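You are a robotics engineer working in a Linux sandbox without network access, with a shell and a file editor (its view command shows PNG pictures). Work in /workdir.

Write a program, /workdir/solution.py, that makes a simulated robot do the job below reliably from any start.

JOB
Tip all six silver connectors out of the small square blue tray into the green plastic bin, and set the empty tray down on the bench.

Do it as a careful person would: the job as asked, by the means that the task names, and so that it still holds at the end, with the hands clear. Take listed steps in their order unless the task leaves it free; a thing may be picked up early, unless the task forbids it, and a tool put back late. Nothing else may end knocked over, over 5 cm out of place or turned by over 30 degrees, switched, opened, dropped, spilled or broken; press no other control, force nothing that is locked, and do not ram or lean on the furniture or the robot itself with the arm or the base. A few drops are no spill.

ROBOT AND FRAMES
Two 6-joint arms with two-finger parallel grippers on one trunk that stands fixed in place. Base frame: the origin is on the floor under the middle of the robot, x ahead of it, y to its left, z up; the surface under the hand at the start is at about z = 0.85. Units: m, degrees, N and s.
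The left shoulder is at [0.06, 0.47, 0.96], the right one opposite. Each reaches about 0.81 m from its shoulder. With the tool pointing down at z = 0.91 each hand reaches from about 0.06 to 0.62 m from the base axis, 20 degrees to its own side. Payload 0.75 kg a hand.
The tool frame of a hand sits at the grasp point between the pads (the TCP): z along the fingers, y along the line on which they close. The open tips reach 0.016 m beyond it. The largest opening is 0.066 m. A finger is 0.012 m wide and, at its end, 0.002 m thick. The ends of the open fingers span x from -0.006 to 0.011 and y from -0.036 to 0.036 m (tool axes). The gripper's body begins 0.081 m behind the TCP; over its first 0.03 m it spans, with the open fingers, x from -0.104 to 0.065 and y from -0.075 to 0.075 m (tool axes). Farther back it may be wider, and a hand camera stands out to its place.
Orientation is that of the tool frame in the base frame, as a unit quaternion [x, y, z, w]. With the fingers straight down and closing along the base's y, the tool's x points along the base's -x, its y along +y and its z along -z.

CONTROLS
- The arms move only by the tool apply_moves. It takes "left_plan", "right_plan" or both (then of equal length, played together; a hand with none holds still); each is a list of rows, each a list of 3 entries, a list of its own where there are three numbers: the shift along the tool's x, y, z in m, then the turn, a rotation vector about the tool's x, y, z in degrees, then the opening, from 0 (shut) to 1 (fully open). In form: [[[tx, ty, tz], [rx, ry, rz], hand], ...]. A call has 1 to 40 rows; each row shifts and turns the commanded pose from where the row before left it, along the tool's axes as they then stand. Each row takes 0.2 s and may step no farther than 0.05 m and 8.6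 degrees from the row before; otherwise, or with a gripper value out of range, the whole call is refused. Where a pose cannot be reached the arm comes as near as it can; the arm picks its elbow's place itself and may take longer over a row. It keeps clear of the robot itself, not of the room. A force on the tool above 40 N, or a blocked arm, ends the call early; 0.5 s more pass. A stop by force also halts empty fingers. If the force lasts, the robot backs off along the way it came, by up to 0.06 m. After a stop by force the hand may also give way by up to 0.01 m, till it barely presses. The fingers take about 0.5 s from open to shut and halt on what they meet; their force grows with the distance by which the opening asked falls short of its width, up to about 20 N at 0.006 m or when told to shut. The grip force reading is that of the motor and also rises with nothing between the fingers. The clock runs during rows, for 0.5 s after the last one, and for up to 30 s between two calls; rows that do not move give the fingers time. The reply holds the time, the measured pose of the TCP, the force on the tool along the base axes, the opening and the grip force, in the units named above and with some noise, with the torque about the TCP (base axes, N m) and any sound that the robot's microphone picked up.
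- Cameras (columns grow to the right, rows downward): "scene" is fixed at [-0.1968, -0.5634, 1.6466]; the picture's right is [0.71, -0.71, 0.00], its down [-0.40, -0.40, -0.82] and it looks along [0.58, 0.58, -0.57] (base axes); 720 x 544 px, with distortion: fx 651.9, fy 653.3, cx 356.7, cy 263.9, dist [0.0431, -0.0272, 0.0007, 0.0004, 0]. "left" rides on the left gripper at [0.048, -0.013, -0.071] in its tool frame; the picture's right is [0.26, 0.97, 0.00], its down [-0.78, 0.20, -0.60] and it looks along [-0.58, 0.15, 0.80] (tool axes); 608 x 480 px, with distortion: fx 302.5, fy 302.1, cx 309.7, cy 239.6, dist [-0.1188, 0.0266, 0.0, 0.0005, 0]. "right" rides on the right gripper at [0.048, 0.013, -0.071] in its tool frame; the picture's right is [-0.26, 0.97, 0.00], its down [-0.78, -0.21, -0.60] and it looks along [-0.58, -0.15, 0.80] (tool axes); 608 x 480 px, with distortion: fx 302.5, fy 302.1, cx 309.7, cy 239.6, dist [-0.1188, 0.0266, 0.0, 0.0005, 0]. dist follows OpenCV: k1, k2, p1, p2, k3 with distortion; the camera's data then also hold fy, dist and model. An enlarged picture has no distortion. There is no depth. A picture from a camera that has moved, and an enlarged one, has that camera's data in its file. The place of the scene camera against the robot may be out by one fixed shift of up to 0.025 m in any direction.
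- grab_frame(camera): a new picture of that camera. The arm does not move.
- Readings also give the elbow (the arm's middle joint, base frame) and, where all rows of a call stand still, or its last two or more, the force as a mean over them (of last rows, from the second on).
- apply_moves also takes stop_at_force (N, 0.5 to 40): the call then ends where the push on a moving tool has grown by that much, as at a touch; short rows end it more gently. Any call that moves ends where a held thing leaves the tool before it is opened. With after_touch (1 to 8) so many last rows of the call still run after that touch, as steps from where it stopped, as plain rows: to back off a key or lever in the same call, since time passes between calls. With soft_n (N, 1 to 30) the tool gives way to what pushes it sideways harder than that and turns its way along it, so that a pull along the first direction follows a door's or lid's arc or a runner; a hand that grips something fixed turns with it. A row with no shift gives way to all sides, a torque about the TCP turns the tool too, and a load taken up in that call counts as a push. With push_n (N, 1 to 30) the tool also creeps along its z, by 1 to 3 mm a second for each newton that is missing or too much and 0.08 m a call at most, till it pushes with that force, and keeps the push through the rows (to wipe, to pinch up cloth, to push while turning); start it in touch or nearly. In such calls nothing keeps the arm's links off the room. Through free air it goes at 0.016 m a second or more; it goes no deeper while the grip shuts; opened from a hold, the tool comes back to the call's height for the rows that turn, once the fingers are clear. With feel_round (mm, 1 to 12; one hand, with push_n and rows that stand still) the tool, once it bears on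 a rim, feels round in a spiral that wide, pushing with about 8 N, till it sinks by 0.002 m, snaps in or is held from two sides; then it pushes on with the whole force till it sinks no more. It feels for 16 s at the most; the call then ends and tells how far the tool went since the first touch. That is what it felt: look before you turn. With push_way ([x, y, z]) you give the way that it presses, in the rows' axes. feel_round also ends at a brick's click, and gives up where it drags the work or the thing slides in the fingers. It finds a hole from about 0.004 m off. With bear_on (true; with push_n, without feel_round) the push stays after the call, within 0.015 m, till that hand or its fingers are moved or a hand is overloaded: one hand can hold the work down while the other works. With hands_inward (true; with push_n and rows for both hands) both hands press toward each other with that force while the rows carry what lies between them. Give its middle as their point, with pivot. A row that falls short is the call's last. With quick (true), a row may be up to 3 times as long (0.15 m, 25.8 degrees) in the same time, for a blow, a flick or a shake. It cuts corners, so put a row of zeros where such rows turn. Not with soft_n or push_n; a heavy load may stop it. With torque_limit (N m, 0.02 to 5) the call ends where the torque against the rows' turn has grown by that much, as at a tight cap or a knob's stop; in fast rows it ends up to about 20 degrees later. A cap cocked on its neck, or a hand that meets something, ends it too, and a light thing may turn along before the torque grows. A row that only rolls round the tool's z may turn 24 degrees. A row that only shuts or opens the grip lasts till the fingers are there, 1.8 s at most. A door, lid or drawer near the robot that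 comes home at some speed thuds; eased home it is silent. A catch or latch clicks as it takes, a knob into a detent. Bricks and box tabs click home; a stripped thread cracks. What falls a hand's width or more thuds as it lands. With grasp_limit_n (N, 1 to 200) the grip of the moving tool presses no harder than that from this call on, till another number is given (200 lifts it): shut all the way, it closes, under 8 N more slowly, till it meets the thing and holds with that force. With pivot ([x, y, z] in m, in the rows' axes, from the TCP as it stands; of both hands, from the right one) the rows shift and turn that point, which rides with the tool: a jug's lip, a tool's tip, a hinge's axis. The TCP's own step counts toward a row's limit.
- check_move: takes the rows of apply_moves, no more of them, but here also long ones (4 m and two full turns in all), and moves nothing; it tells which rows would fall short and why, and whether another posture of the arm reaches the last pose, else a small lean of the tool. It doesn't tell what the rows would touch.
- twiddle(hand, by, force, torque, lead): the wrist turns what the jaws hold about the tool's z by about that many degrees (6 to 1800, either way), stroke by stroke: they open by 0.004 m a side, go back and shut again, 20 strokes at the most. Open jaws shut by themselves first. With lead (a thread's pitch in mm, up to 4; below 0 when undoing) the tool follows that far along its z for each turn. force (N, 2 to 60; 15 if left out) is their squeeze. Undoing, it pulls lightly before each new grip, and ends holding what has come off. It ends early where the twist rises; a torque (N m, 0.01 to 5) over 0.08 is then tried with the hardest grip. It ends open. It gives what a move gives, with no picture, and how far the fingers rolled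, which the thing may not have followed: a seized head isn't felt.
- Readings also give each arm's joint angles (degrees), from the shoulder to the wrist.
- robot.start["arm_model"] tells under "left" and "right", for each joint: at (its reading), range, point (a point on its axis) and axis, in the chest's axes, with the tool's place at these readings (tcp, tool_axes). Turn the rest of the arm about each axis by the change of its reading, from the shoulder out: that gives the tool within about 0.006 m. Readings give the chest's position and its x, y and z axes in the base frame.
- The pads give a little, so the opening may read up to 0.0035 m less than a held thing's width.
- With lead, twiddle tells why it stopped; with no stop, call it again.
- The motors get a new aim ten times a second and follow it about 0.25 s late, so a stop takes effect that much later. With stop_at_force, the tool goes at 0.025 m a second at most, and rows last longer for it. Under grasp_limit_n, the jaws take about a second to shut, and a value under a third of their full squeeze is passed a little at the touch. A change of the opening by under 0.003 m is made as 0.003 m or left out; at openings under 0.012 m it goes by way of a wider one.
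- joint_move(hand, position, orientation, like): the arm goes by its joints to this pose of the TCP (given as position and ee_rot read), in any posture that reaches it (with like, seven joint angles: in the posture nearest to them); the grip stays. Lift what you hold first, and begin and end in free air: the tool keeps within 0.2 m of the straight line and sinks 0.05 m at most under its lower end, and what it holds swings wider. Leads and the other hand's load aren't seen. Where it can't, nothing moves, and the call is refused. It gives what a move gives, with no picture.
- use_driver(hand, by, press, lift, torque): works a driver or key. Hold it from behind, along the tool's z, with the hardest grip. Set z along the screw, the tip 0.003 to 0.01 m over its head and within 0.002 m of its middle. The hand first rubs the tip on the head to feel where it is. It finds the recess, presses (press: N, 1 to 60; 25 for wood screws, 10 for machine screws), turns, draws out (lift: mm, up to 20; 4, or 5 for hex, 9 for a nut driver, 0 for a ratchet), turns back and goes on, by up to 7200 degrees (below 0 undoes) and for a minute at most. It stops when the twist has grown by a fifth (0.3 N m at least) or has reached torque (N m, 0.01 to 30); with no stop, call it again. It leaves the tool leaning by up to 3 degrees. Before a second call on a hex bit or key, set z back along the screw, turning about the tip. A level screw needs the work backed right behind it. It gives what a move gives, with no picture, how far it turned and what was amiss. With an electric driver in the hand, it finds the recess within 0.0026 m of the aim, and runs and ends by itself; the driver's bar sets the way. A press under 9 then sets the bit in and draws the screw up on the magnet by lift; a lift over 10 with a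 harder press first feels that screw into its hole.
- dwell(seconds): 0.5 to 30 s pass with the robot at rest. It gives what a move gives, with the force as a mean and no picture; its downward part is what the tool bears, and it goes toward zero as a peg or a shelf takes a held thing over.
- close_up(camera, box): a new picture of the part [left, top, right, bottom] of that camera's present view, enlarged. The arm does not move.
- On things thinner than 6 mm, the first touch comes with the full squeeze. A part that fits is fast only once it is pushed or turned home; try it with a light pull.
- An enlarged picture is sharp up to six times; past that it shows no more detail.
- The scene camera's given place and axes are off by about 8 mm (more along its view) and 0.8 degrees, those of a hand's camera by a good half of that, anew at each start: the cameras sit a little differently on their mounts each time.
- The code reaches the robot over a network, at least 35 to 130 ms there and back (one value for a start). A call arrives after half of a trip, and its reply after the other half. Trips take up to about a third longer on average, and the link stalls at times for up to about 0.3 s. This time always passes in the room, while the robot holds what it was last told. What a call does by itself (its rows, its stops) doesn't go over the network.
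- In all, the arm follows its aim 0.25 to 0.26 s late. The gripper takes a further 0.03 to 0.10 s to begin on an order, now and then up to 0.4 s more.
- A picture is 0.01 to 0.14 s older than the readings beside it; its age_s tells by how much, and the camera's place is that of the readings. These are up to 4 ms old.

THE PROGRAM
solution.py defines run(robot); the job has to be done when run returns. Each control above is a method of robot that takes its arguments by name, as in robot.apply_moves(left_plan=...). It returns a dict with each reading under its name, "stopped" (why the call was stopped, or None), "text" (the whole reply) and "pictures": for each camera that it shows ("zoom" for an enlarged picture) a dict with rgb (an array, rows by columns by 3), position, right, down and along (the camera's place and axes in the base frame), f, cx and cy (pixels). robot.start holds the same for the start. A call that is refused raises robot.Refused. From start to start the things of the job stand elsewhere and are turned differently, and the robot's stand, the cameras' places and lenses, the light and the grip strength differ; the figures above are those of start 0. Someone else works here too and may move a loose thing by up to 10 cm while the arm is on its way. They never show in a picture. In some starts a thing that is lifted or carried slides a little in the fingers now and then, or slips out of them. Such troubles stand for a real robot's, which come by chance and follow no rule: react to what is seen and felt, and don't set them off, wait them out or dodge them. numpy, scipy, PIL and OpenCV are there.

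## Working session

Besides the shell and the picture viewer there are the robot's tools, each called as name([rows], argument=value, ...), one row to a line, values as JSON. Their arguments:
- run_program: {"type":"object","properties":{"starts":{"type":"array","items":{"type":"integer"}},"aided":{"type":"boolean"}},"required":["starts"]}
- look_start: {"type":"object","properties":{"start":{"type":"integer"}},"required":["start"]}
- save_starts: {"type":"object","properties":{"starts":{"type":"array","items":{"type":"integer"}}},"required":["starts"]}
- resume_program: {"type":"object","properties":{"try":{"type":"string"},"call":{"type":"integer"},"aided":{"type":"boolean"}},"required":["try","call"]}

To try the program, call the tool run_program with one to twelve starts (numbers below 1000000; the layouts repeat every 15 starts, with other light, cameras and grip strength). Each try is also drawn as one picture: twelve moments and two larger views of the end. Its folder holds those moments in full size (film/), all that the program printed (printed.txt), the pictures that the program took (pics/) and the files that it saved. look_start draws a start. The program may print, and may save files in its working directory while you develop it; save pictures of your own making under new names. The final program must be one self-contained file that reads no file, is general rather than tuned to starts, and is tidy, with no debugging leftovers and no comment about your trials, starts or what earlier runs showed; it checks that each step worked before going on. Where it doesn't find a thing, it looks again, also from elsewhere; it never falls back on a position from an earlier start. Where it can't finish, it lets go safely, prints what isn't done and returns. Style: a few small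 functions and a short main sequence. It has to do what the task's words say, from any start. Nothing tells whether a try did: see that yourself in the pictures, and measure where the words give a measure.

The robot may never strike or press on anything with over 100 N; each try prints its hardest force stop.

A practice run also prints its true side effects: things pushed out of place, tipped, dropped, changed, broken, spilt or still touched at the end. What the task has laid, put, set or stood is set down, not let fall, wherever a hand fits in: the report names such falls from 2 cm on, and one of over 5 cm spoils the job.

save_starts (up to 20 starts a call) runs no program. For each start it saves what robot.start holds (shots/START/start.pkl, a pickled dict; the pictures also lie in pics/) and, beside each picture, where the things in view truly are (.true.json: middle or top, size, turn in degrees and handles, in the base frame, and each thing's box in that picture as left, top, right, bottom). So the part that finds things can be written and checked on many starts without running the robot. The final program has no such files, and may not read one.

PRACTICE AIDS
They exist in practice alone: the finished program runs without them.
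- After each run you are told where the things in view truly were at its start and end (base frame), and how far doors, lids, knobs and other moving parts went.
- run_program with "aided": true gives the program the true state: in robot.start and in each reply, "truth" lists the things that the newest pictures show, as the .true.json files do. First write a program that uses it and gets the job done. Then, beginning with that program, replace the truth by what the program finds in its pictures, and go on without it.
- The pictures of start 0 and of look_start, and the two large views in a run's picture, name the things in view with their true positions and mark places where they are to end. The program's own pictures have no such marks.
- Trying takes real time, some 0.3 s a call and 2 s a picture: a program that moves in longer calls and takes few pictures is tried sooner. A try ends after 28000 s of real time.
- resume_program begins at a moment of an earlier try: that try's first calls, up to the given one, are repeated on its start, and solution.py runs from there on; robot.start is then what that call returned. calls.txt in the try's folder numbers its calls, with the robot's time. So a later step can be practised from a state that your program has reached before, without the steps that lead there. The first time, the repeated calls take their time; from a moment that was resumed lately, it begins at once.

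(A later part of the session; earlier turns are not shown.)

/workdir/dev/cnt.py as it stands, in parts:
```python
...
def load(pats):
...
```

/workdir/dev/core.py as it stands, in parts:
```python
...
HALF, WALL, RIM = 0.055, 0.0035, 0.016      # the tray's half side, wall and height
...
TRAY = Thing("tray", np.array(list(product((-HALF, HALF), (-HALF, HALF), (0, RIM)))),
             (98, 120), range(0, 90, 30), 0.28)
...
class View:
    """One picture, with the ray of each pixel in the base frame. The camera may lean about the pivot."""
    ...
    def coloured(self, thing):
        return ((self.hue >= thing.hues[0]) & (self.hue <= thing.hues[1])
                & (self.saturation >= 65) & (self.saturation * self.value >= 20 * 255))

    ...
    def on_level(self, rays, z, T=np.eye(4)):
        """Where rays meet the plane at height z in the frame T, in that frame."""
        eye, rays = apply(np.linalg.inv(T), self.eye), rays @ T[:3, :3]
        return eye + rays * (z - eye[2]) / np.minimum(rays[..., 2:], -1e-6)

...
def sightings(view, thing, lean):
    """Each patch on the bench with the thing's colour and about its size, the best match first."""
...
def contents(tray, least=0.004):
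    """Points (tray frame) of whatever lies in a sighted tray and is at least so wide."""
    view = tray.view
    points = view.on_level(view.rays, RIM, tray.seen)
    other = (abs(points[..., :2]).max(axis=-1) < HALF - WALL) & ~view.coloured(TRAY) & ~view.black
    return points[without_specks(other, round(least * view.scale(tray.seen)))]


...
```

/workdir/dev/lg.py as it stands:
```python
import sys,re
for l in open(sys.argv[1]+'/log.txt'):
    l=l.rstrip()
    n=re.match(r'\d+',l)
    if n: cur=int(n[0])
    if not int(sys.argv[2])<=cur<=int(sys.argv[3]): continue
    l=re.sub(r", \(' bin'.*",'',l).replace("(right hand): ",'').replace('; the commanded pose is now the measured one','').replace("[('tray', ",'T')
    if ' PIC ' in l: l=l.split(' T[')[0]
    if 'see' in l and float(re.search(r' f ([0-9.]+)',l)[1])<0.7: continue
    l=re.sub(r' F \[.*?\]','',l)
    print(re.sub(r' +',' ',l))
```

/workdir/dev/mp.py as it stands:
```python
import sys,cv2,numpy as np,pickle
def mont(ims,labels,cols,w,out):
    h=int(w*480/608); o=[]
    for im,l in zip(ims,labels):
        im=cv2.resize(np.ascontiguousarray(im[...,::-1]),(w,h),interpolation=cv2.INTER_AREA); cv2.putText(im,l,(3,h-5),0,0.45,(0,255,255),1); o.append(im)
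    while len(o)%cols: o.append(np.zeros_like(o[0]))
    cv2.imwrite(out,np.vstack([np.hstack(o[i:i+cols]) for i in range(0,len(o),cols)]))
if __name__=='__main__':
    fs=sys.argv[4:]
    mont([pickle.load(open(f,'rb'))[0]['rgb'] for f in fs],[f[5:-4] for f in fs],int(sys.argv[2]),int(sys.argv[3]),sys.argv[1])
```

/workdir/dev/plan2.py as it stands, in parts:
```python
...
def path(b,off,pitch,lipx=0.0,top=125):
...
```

```bash
cd /workdir && python dev/mp.py /tmp/m.png 2 700 runs/024_start85/p034.pkl runs/024_start85/p060.pkl; ls runs/024_start85 | head -80; cat runs/024_start85/printed.txt; python dev/lg.py runs/024_start85 1 70
```

```text
calls.txt
film
film.png
log.txt
p001.pkl
p003.pkl
p005.pkl
p006.pkl
p008.pkl
p010.pkl
p012.pkl
p014.pkl
p016.pkl
p020.pkl
p021.pkl
p023.pkl
p028.pkl
p034.pkl
p036.pkl
p038.pkl
p040.pkl
p042.pkl
p046.pkl
p047.pkl
p049.pkl
p054.pkl
p060.pkl
p062.pkl
p064.pkl
p066.pkl
p068.pkl
p075.pkl
p077.pkl
p079.pkl
p081.pkl
p083.pkl
p087.pkl
p091.pkl
p093.pkl
p095.pkl
p097.pkl
p099.pkl
p101.pkl
p107.pkl
p109.pkl
p111.pkl
p113.pkl
p115.pkl
p122.pkl
p124.pkl
p126.pkl
p128.pkl
p130.pkl
p137.pkl
p142.pkl
p144.pkl
p146.pkl
p148.pkl
p150.pkl
p160.pkl
pics
printed.txt
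solution.py
Trying again: stopped in row 6 (right hand): the held thing left the tool; the commanded pose is now the measured one
Trying again: stopped in row 1 (right hand): the held thing left the tool; the commanded pose is now the measured one
Trying again: stopped in row 10 (right hand): the held thing left the tool; the commanded pose is now the measured one
Trying again: stopped in row 6 (right hand): the held thing left the tool; the commanded pose is now the measured one
Trying again: stopped in row 9 (right hand): the held thing left the tool; the commanded pose is now the measured one
Trying again: the right hand fell short
Trying again: the right hand fell short
Not done: the tray has not been emptied and set down
1 PIC scene likely_places
 see bin [0.3834 0.0843 0.8526] yaw 90.2 lean [ 0.3 -0.3] e 1.00 f 0.99 b 0.01
2 3.2 l find 10 [0.2802, 0.1456, 1.1461] trail [1 2 2] o 0.066 T[0.4, -0.15, 0.858], -180.0, 0)
3 PIC left find
 see bin [0.3881 0.117 0.851 ] yaw 87.9 lean [-0.5 3.2] e 0.98 f 0.99 b 0.00
4 5.2 l locate 5 [0.2032, 0.2408, 1.2015] trail [ 2 -4 -3] o 0.066 T[0.4, -0.15, 0.858], -180.0, 0)
5 PIC left locate
 see bin [0.3847 0.11 0.8486] yaw 87.8 lean [ 1.3 -0.2] e 1.00 f 0.98 b 0.01
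6 PIC scene likely_places
 see tray [ 0.4082 -0.1619 0.8489] yaw 89.6 lean [-0.1 0. ] e 1.00 f 0.91 b 0.00 tip [-308.3 114.5 294.1]
 see tray [ 0.5395 -0.489 0.8533] yaw -1.1 lean [ 0.1 -1. ] e 0.89 f 0.73 b 0.07 tip [-256.5 13. 281.5]
7 8.2 r find 10 [0.3681, -0.1655, 1.0366] trail [ 0 0 -4] o 0.066 T[0.4, -0.15, 0.858], -180.0, 0)
8 PIC right find
 see tray [ 0.4 -0.1451 0.8496] yaw 94.3 lean [ 0. -0.6] e 1.00 f 0.89 b 0.00 tip [-25.4 42.3 172.9]
9 11.3 r pinch 11 [0.2837, -0.2083, 0.9401] trail [2 2 4] o 0.066 T[0.4, -0.15, 0.858], -180.0, 0)
10 PIC right pinch
 see tray [ 0.3923 -0.1351 0.8505] yaw 94.6 lean [-2.8 0. ] e 0.89 f 0.89 b 0.00 tip [-63.5 107.8 72. ]
 see tray [ 0.6321 -0.4787 0.8588] yaw 31.5 lean [-8.1 9. ] e 0.73 f 0.83 b 0.04 tip [-146.7 410.5 65.1]
11 13.3 r pinch 6 [0.3381, -0.1985, 0.9147] trail [-1 -3 1] o 0.0182 T[0.4, -0.15, 0.858], -180.0, 0)
12 PIC right pinch
 see tray [ 0.3926 -0.1388 0.8497] yaw 4.5 lean [-0. 0.1] e 0.85 f 0.89 b 0.00 tip [-51.9 -55.2 47.2]
13 14.6 r pinch 3 [0.3641, -0.1981, 0.8976] trail [-1 -4 1] o 0.0182 T[0.4, -0.15, 0.858], -180.0, 0)
14 PIC right pinch
 see tray [ 0.3926 -0.1407 0.8489] yaw 4.6 lean [-0. 0.] e 0.71 f 0.87 b 0.00 tip [-25.9 -55.1 30.7]
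15 15.7 r pinch 2 [0.3762, -0.1972, 0.8901] trail [-1 -3 1] o 0.0182 T[0.4, -0.15, 0.858], -180.0, 0)
16 PIC right pinch
 see tray [ 0.3928 -0.1418 0.8484] yaw 4.7 lean [-0. 0.] e 0.63 f 0.87 b 0.00 tip [-14.3 -53.9 24. ]
17 17.5 r pinch 6 [0.3998, -0.1953, 0.8701] trail [2 0 9] o 0.0182 T[0.4, -0.15, 0.858], -180.0, 0)
18 18.9 r grip 3 [0.4003, -0.195, 0.8703] trail [ 3 0 10] o 0.0023 T[0.4, -0.149, 0.859], -180.0, 1)
19 21.4 r lift 10 [0.399, -0.1948, 1.0266] trail [ -1 0 -19] o 0.0021 T[0.395, -0.147, 1.007], -179.0, 5)
20 PIC right lift
 see tray [ 0.4031 -0.1469 0.9908] yaw 5.9 lean [-2.1 -3.6] e 0.47 f 0.93 b 0.00 tip [ -3.5 -47.3 17.8]
21 PIC left moved
 see bin [0.3845 0.1103 0.8484] yaw 87.7 lean [ 1.3 -0.2] e 1.00 f 0.98 b 0.01
 path D 0.672 nose 4 back [0, 0, 0, 0, 0, 0, 0, 0, 0, 0, 0, 0, 0]
22 24.3 r carry_to_bin 10 [0.4511, 0.0238, 1.0382] trail [ 0 -2 -8] o 0.0021 T[0.421, 0.062, 1.019], -148.0, 2)
23 PIC left moved
 see bin [0.3845 0.1104 0.8484] yaw 87.9 lean [ 1.3 -0.2] e 0.99 f 0.96 b 0.01
 path D 0.672 nose 4 back [0, 0, 0, 0, 0, 0, 0, 0, 0, 0, 0, 0, 0]
24 32.6 r tip_out 38 [0.329, 0.1249, 1.1131] trail [ 1 -1 -6] o 0.0021 thud, thud T[0.373, 0.105, 1.071], -103.0, 117)
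25 33.7 r grip 3 [0.3287, 0.1253, 1.1128] trail [ 1 -1 -7] o 0.0021 T[0.373, 0.106, 1.07], -103.0, 117)
26 39.3 r tip_out 25 [0.4536, 0.0302, 1.0391] trail [ 2 5 -27] o 0.0021 T[0.422, 0.068, 1.015], -147.0, 3)
27 41.8 r set_down 10 [0.4025, -0.1887, 1.0358] trail [ 2 6 -10] o 0.0021 T[0.398, -0.141, 1.012], -179.0, 8)
28 PIC left moved
 see bin [0.3845 0.1098 0.8485] yaw 87.8 lean [ 1.3 -0.2] e 1.00 f 0.97 b 0.01
29 44.3 r set_down 9 [0.4032, -0.1957, 0.9062] trail [ 3 -1 6] o 0.0021 T[0.403, -0.149, 0.885], -180.0, 10)
30 46.1 r set_down 6 [0.4032, -0.192, 0.8768] trail [ 6 2 15] o 0.0021 T[0.402, -0.146, 0.858], -179.0, 0)
31 47.4 r grip 3 [0.4008, -0.1934, 0.8701] trail [4 1 9] o 0.0182 T[0.402, -0.146, 0.858], -179.0, 0)
32 49.2 r find 6 [0.3998, -0.1946, 1.0246] trail [ -1 -1 -15] o 0.0182 T[0.402, -0.146, 0.858], -179.0, 0)
33 51.9 r find 11 [0.359, -0.15, 1.04] trail [-1 0 -1] o 0.066 T[0.402, -0.146, 0.858], -179.0, 0)
34 PIC right find
 see tray [ 0.3992 -0.1376 0.8484] yaw 4.8 lean [ 2.1 -1.1] e 1.00 f 0.91 b 0.00 tip [-50.5 -17.1 177.9]
35 54.9 r pinch 11 [0.2825, -0.2027, 0.9392] trail [1 1 5] o 0.066 T[0.402, -0.146, 0.858], -179.0, 0)
36 PIC right pinch
 see tray [ 0.3949 -0.1302 0.85 ] yaw 95.4 lean [-2.1 0.9] e 1.00 f 0.97 b 0.00 tip [-61.1 111.6 71.1]
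 see tray [ 0.6264 -0.4644 0.8618] yaw 10.0 lean [-6.3 9.4] e 0.74 f 0.84 b 0.03 tip [-283.3 318.3 60.7]
37 56.9 r pinch 6 [0.3411, -0.1969, 0.9133] trail [-2 -5 0] o 0.0184 T[0.402, -0.146, 0.858], -179.0, 0)
38 PIC right pinch
 see tray [ 0.3946 -0.1346 0.8496] yaw 5.5 lean [-0. 0.1] e 1.00 f 0.99 b 0.00 tip [-52.3 -57.1 45.9]
39 58.1 r pinch 3 [0.3671, -0.1915, 0.8985] trail [-2 -3 1] o 0.0184 T[0.402, -0.146, 0.858], -179.0, 0)
40 PIC right pinch
 see tray [ 0.3944 -0.1363 0.8493] yaw 5.6 lean [-0. 0.] e 1.00 f 0.99 b 0.00 tip [-25.7 -52.3 31.4]
41 59.2 r pinch 2 [0.3791, -0.1946, 0.8902] trail [-2 -4 1] o 0.0184 T[0.402, -0.146, 0.858], -179.0, 0)
42 PIC right pinch
 see tray [ 0.394 -0.1376 0.8489] yaw 5.7 lean [0. 0.] e 0.98 f 0.99 b 0.00 tip [-13.9 -55.7 23.3]
43 61.1 r pinch 6 [0.4021, -0.1888, 0.8702] trail [1 1 9] o 0.0184 T[0.402, -0.146, 0.858], -179.0, 0)
44 62.4 r grip 3 [0.4031, -0.1893, 0.8704] trail [2 0 9] o 0.0023 T[0.402, -0.143, 0.858], -179.0, 0)
45 65.0 r lift 10 [0.4029, -0.19, 1.0288] trail [ 0 -1 -17] o 0.0021 T[0.398, -0.142, 1.013], -178.0, 2)
46 PIC right lift
 see tray [ 0.3926 -0.1372 1.0075] yaw 6.4 lean [-1.4 0.8] e 1.00 f 0.99 b 0.00 tip [ 11.1 -53.8 3.9]
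47 PIC left moved
 see bin [0.3844 0.1105 0.8485] yaw 87.8 lean [ 1.3 -0.2] e 1.00 f 0.97 b 0.01
 path D 0.672 nose 4 back [0, 0, 0, 0, 0, 0, 0, 0, 0, 0, 0, 0, 0]
48 67.6 r carry_to_bin 9 [0.4499, 0.0239, 1.0417] trail [-1 -1 -4] o 0.0021 T[0.42, 0.063, 1.027], -148.0, 3)
49 PIC left moved
 see bin [0.3846 0.1103 0.8483] yaw 87.9 lean [ 1.3 -0.2] e 0.98 f 0.95 b 0.01
 path D 0.672 nose 4 back [0, 0, 0, 0, 0, 0, 0, 0, 0, 0, 0, 0, 0]
50 75.9 r tip_out 38 [0.328, 0.1255, 1.1126] trail [ 0 -1 -7] o 0.0021 T[0.374, 0.105, 1.072], -104.0, 117)
51 77.1 r grip 3 [0.3275, 0.1262, 1.1132] trail [-1 0 -6] o 0.0021 T[0.374, 0.105, 1.072], -105.0, 117)
52 82.6 r tip_out 25 [0.4514, 0.0302, 1.0391] trail [ 0 5 -27] o 0.0021 T[0.419, 0.067, 1.017], -147.0, 2)
53 85.0 r set_down 9 [0.4035, -0.1818, 1.036] trail [ 0 8 -9] o 0.0021 T[0.398, -0.134, 1.012], -178.0, 5)
54 PIC left moved
 see bin [0.3845 0.1104 0.8485] yaw 87.7 lean [ 1.3 -0.2] e 1.00 f 0.96 b 0.01
55 87.5 r set_down 9 [0.4042, -0.1885, 0.9059] trail [1 1 5] o 0.0021 T[0.403, -0.142, 0.882], -179.0, 10)
56 89.2 r set_down 6 [0.4069, -0.1846, 0.8785] trail [ 5 6 17] o 0.0021 T[0.404, -0.138, 0.858], -178.0, 0)
57 90.5 r grip 3 [0.4051, -0.1872, 0.8703] trail [3 3 8] o 0.0179 T[0.404, -0.138, 0.858], -178.0, 0)
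58 92.4 r find 6 [0.4059, -0.1866, 1.0241] trail [ 1 1 -16] o 0.0179 T[0.404, -0.14, 0.858], -178.0, 0)
59 95.1 r find 11 [0.3595, -0.1439, 1.0394] trail [ 0 -1 -1] o 0.0658 T[0.404, -0.14, 0.858], -178.0, 0)
60 PIC right find
 see tray [ 0.3996 -0.1328 0.8477] yaw 95.7 lean [ 2.3 -1.5] e 1.00 f 0.88 b 0.00 tip [-15.7 50.4 177.8]
61 98.1 r pinch 11 [0.2841, -0.1994, 0.9379] trail [1 2 4] o 0.0658 T[0.404, -0.14, 0.858], -178.0, 0)
62 PIC right pinch
 see tray [ 0.3962 -0.1247 0.8503] yaw 96.0 lean [-2.3 1.4] e 1.00 f 0.97 b 0.00 tip [-61.8 112.4 70.2]
 see tray [ 0.6173 -0.4576 0.8654] yaw 5.0 lean [-5.9 9.7] e 0.75 f 0.85 b 0.02 tip [-300.2 287.7 56.4]
63 100.1 r pinch 6 [0.3423, -0.1902, 0.9143] trail [-3 -3 1] o 0.0179 T[0.404, -0.14, 0.858], -178.0, 0)
64 PIC right pinch
 see tray [ 0.3962 -0.1293 0.8495] yaw 6.1 lean [-0. 0.1] e 1.00 f 0.99 b 0.00 tip [-53.4 -55.3 46.7]
65 101.4 r pinch 3 [0.3704, -0.1881, 0.8973] trail [-2 -3 1] o 0.0179 T[0.404, -0.14, 0.858], -178.0, 0)
66 PIC right pinch
 see tray [ 0.3962 -0.1308 0.8493] yaw 6.4 lean [0. 0.] e 0.99 f 0.99 b 0.00 tip [-25. -54.2 30. ]
67 102.4 r pinch 2 [0.3807, -0.1869, 0.8897] trail [-3 -1 0] o 0.0179 T[0.404, -0.14, 0.858], -178.0, 0)
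68 PIC right pinch
 see tray [ 0.3959 -0.1315 0.849 ] yaw 6.5 lean [0. 0.] e 0.97 f 0.99 b 0.00 tip [-14.4 -53.3 22.8]
69 104.3 r pinch 6 [0.405, -0.1866, 0.8704] trail [ 1 -1 7] o 0.0179 T[0.404, -0.14, 0.858], -178.0, 0)
70 105.6 r grip 3 [0.4058, -0.1857, 0.8706] trail [2 0 8] o 0.0021 T[0.404, -0.139, 0.859], -178.0, 1)
```

View /tmp/m.png

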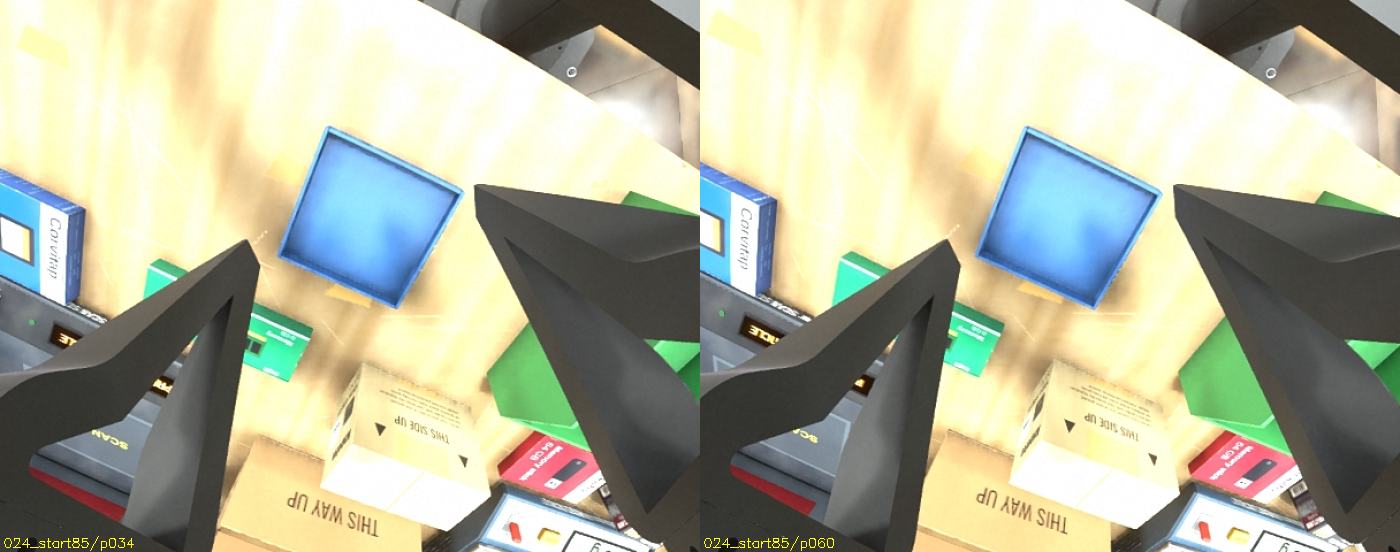

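```bash
cd /workdir && cat > /tmp/c1.py <<'E'
import sys, pickle, numpy as np, cv2
sys.path.insert(0,'dev')
from core import *
for f in ['runs/024_start85/p034.pkl','runs/024_start85/p060.pkl','runs/024_start85/p008.pkl']:
    p,t=pickle.load(open(f,'rb'))
    v=View(p)
    s=sightings(v,TRAY,3)[0]
    pts=v.on_level(v.rays,RIM,s.seen)
    ins=(abs(pts[...,:2]).max(-1)<HALF-WALL)
    other=ins&~v.coloured(TRAY)&~v.black
    print(f,other.sum(),ins.sum(),len(contents(s)))
    for nm,m in (('other',other),('tray',ins&v.coloured(TRAY))):
        print(nm,'hue',np.percentile(v.hue[m],[1,10,50,90,99]).round(),'sat',np.percentile(v.saturation[m],[1,10,50,90,99]).round(),'val',np.percentile(v.value[m],[1,10,50,90,99]).round(), np.median(v.rgb[m],axis=0))
E
python /tmp/c1.py; python dev/lg.py runs/024_start85 120 170
```

```text
runs/024_start85/p034.pkl 990 13033 952
other hue [97. 97. 97. 98. 98.] sat [103. 105. 107. 111. 113.] val [253. 254. 255. 255. 255.] [147.86188 228.69733 254.70018]
tray hue [ 98.  99. 105. 108. 108.] sat [105. 108. 128. 157. 169.] val [130. 173. 254. 255. 255.] [121.57874 186.36357 254.04813]
runs/024_start85/p060.pkl 1398 13060 1351
other hue [96. 96. 97. 98. 98.] sat [103. 104. 106. 111. 113.] val [253. 254. 255. 255. 255.] [149.00597 229.58012 254.7103 ]
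tray hue [ 98.  99. 106. 108. 108.] sat [104. 108. 130. 157. 169.] val [137. 174. 254. 255. 255.] [118.920105 183.31859  253.94177 ]
runs/024_start85/p008.pkl 1453 13823 1339
other hue [ 31.  91. 104. 107. 150.] sat [ 0.  0. 15. 55. 64.] val [191. 214. 245. 255. 255.] [228.02977 236.82724 244.92563]
tray hue [105. 106. 107. 108. 108.] sat [ 77. 118. 131. 155. 171.] val [112. 146. 224. 254. 255.] [110.11756 158.97363 224.2936 ]
120 166.4 r find 3 [0.4222, -0.1253, 1.0231] trail [ 0 0 -17] o 0.0179 T[0.467, -0.118, 0.868], -157.0, 8)
121 169.4 r find 12 [0.4015, -0.1118, 1.0456] trail [-1 -1 4] o 0.066 T[0.467, -0.118, 0.868], -157.0, 8)
122 PIC right find
 see tray [ 0.4413 -0.1005 0.8544] yaw 26.1 lean [ 6.4 -1.2] e 0.94 f 0.97 b 0.00 tip [-50.3 3.2 175.9]
123 172.9 r pinch 13 [0.4423, -0.2348, 0.9443] trail [-2 0 4] o 0.066 T[0.467, -0.118, 0.868], -157.0, 8)
124 PIC right pinch
 see tray [ 0.4494 -0.1155 0.8541] yaw 25.5 lean [ 3.5 -2.3] e 1.00 f 0.99 b 0.00 tip [-58.5 -99.6 72.7]
125 174.6 r pinch 5 [0.4251, -0.1913, 0.9256] trail [2 0 8] o 0.0182 T[0.467, -0.118, 0.868], -157.0, 8)
126 PIC right pinch
 see tray [ 0.4538 -0.1155 0.8518] yaw 115.6 lean [-0.2 0. ] e 0.99 f 0.91 b 0.00 tip [-50.2 58.2 56.3]
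127 175.8 r pinch 3 [0.4172, -0.1686, 0.8987] trail [3 0 8] o 0.0182 T[0.467, -0.118, 0.868], -157.0, 8)
128 PIC right pinch
 see tray [ 0.4584 -0.1155 0.8504] yaw 115.6 lean [-0. 0.] e 0.89 f 0.99 b 0.00 tip [-24.1 59.7 30.2]
129 176.9 r pinch 2 [0.4134, -0.1593, 0.8886] trail [ 0 -1 5] o 0.0182 T[0.467, -0.118, 0.868], -157.0, 8)
130 PIC right pinch
 see tray [ 0.4604 -0.1158 0.8498] yaw 115.4 lean [ 0. -0.] e 0.92 f 0.98 b 0.01 tip [-13.6 60.9 21.2]
131 178.8 r pinch 6 [0.4085, -0.1372, 0.8676] trail [0 2 9] o 0.0182 T[0.467, -0.118, 0.869], -157.0, 12)
132 180.1 r grip 3 [0.4095, -0.1359, 0.8676] trail [1 3 9] o 0.0028 T[0.464, -0.119, 0.868], -157.0, 11)
133 182.9 r lift 10 [0.4084, -0.1375, 0.9972] trail [ -1 -2 -45] o 0.0 stopped in row 9 the held thing left the tool T[0.427, -0.133, 0.858], -145.0, 0)
134 184.2 r grip 3 [0.4084, -0.1375, 0.9971] trail [0 0 0] o 0.0179 T[0.427, -0.133, 0.858], -145.0, 0)
135 185.2 r find 2 [0.4092, -0.1369, 1.0249] trail [ 1 1 -15] o 0.0179 T[0.427, -0.133, 0.858], -145.0, 0)
136 188.3 r find 13 [0.4004, -0.1079, 1.0496] trail [-1 -2 4] o 0.0658 T[0.427, -0.133, 0.858], -145.0, 0)
137 PIC right find
 see tray [ 0.4114 -0.1283 0.847 ] yaw 37.9 lean [-0.2 5.2] e 0.99 f 0.98 b 0.00 tip [ -7. 20.3 187.6]
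138 191.0 r pinch 9 [0.3549, -0.2321, 0.9427] trail [ 6 16 9] o 0.0658 T[0.427, -0.133, 0.858], -145.0, 0)
139 192.6 r grip 3 [0.3547, -0.2328, 0.9423] trail [ 0 -1 0] o 0.0177 T[0.427, -0.133, 0.858], -145.0, 0)
140 193.9 r find 3 [0.3515, -0.2342, 1.0295] trail [ -3 -1 -10] o 0.0177 T[0.427, -0.133, 0.858], -145.0, 0)
141 196.1 r find 8 [0.3702, -0.1386, 1.0453] trail [-2 -5 5] o 0.066 T[0.427, -0.133, 0.858], -145.0, 0)
142 PIC right find
 see tray [ 0.4221 -0.1245 0.8488] yaw 38.1 lean [-0.2 3.7] e 1.00 f 0.98 b 0.00 tip [-60.1 18.9 181.3]
143 198.9 r pinch 9 [0.3614, -0.2427, 0.9338] trail [ 1 2 -1] o 0.066 T[0.427, -0.133, 0.858], -145.0, 0)
144 PIC right pinch
 see tray [ 0.417 -0.1247 0.8507] yaw 38.1 lean [-1.5 -0.5] e 1.00 f 0.98 b 0.00 tip [-110.2 -58.4 65.4]
145 201.0 r pinch 6 [0.4049, -0.2067, 0.9163] trail [-2 -2 2] o 0.0184 T[0.427, -0.133, 0.858], -145.0, 0)
146 PIC right pinch
 see tray [ 0.4197 -0.1275 0.8502] yaw 38.3 lean [-0. -0.] e 0.87 f 0.83 b 0.00 tip [-54. -53.4 48.5]
147 202.2 r pinch 3 [0.4265, -0.1891, 0.8988] trail [-4 0 4] o 0.0184 T[0.427, -0.133, 0.858], -145.0, 0)
148 PIC right pinch
 see tray [ 0.4199 -0.1286 0.8502] yaw 38.4 lean [ 0. -0.] e 0.87 f 0.85 b 0.00 tip [-26. -51.8 30.8]
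149 203.3 r pinch 2 [0.4387, -0.1854, 0.8926] trail [-4 0 5] o 0.0184 T[0.427, -0.133, 0.858], -145.0, 0)
150 PIC right pinch
 see tray [ 0.4199 -0.1293 0.8505] yaw 38.4 lean [ 0. -0.] e 0.91 f 0.96 b 0.00 tip [-13.3 -55.9 24.8]
151 205.2 r pinch 6 [0.4568, -0.1712, 0.8723] trail [-1 3 14] o 0.0184 T[0.427, -0.133, 0.858], -145.0, 0)
152 206.5 r grip 3 [0.4573, -0.171, 0.8724] trail [ 0 3 14] o 0.0021 T[0.428, -0.134, 0.858], -145.0, 0)
153 208.3 r lift 10 [0.4509, -0.1756, 0.9225] trail [ -6 -5 -125] o 0.0021 T[0.419, -0.138, 0.909], -144.0, 2)
154 209.0 r set_down 6 [0.451, -0.1756, 0.923] trail [ -6 -5 -124] o 0.0021 T[0.419, -0.137, 0.91], -144.0, 2)
155 209.8 r set_down 5 [0.451, -0.1756, 0.9246] trail [ -6 -5 -123] o 0.0021 T[0.419, -0.137, 0.911], -144.0, 2)
156 210.5 r set_down 5 [0.451, -0.1754, 0.926] trail [ -6 -4 -121] o 0.0021 T[0.419, -0.137, 0.913], -144.0, 2)
157 211.9 r grip 3 [0.4514, -0.1755, 0.9288] trail [0 0 3] o 0.0182 T[0.419, -0.137, 0.858], -144.0, 0)
158 213.6 r find 4 [0.4517, -0.1773, 1.0381] trail [ 0 -2 -2] o 0.0182 T[0.419, -0.137, 0.858], -144.0, 0)
159 216.0 r find 9 [0.3845, -0.1331, 1.0579] trail [ 2 -3 18] o 0.0658 T[0.419, -0.137, 0.858], -144.0, 0)
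160 PIC right find
 see tray [ 0.4171 -0.1277 0.8489] yaw 39.1 lean [1. 1.4] e 0.96 f 0.77 b 0.00 tip [-40.3 15.1 194.5]
161 219.0 r withdraw 11 [0.2987, -0.4757, 1.1567] trail [-2 -5 -2] o 0.0658 T[0.419, -0.137, 0.858], -144.0, 0)
162 221.1 l withdraw 8 [0.297, 0.4678, 1.1564] trail [-3 -2 -2] o 0.066 T[0.419, -0.137, 0.858], -144.0, 0)
shifts [array([ 0.004 , -0.0008, -0.0016]), array([ 0.0019, -0.0006, -0.0006])]
```

```bash
cd /workdir && sed -n '120,160p' runs/024_start85/calls.txt | cut -c1-260; python - <<'E'
import pickle
s=pickle.load(open('/workdir/shots/0/start.pkl','rb'))
print(s['arm_model']['right'])
E
```

```text
120 166.4 s apply_moves
121 169.4 s apply_moves
122 169.4 s grab_frame
123 172.9 s apply_moves
124 172.9 s grab_frame
125 174.6 s apply_moves
126 174.6 s grab_frame
127 175.8 s apply_moves
128 175.9 s grab_frame
129 176.9 s apply_moves
130 177.0 s grab_frame
131 178.8 s apply_moves
132 180.1 s apply_moves
133 182.9 s apply_moves
134 184.2 s apply_moves
135 185.2 s apply_moves
136 188.3 s apply_moves
137 188.3 s grab_frame
138 191.0 s apply_moves
139 192.6 s apply_moves
140 193.9 s apply_moves
141 196.1 s apply_moves
142 196.1 s grab_frame
143 198.9 s apply_moves
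144 198.9 s grab_frame
145 201.0 s apply_moves
146 201.0 s grab_frame
147 202.2 s apply_moves
148 202.3 s grab_frame
149 203.3 s apply_moves
150 203.3 s grab_frame
151 205.2 s apply_moves
152 206.5 s apply_moves
153 208.3 s apply_moves
154 209.0 s apply_moves
155 209.8 s apply_moves
156 210.5 s apply_moves
157 211.9 s apply_moves
158 213.6 s apply_moves
159 216.0 s apply_moves
160 216.0 s grab_frame
{'at': [-0.01, -19.25, 0.0, 90.81, -0.1, 108.87, -0.16], 'range': [[-175.0, 175.0], [-104.0, 70.0], [0.0, 0.0], [2.0, 178.0], [-175.0, 175.0], [-105.0, 126.0], [-175.0, 175.0]], 'point': [[0.06, -0.47, -0.048], [0.06, -0.47, 0.0], [0.06, -0.47, 0.0], [0.0173, -0.47, 0.3029], [0.207, -0.47, 0.3661], [0.3019, -0.47, 0.3978], [0.3011, -0.4702, 0.293]], 'axis': [[0.0, 0.0, 1.0], [0.0001, 1.0, 0.0], [0.0, 0.0, 0.0], [0.0001, 1.0, 0.0], [0.9487, -0.0001, 0.3163], [0.0007, 1.0, -0.0017], [-0.0075, -0.0017, -1.0]], 'slides': [False, False, False, False, False, False, False], 'tcp': [0.3005, -0.4704, 0.198], 'tool_axes': [[-1.0, -0.0014, 0.0067], [-0.0014, 1.0, -0.0017], [-0.0067, -0.0017, -1.0]]}
```

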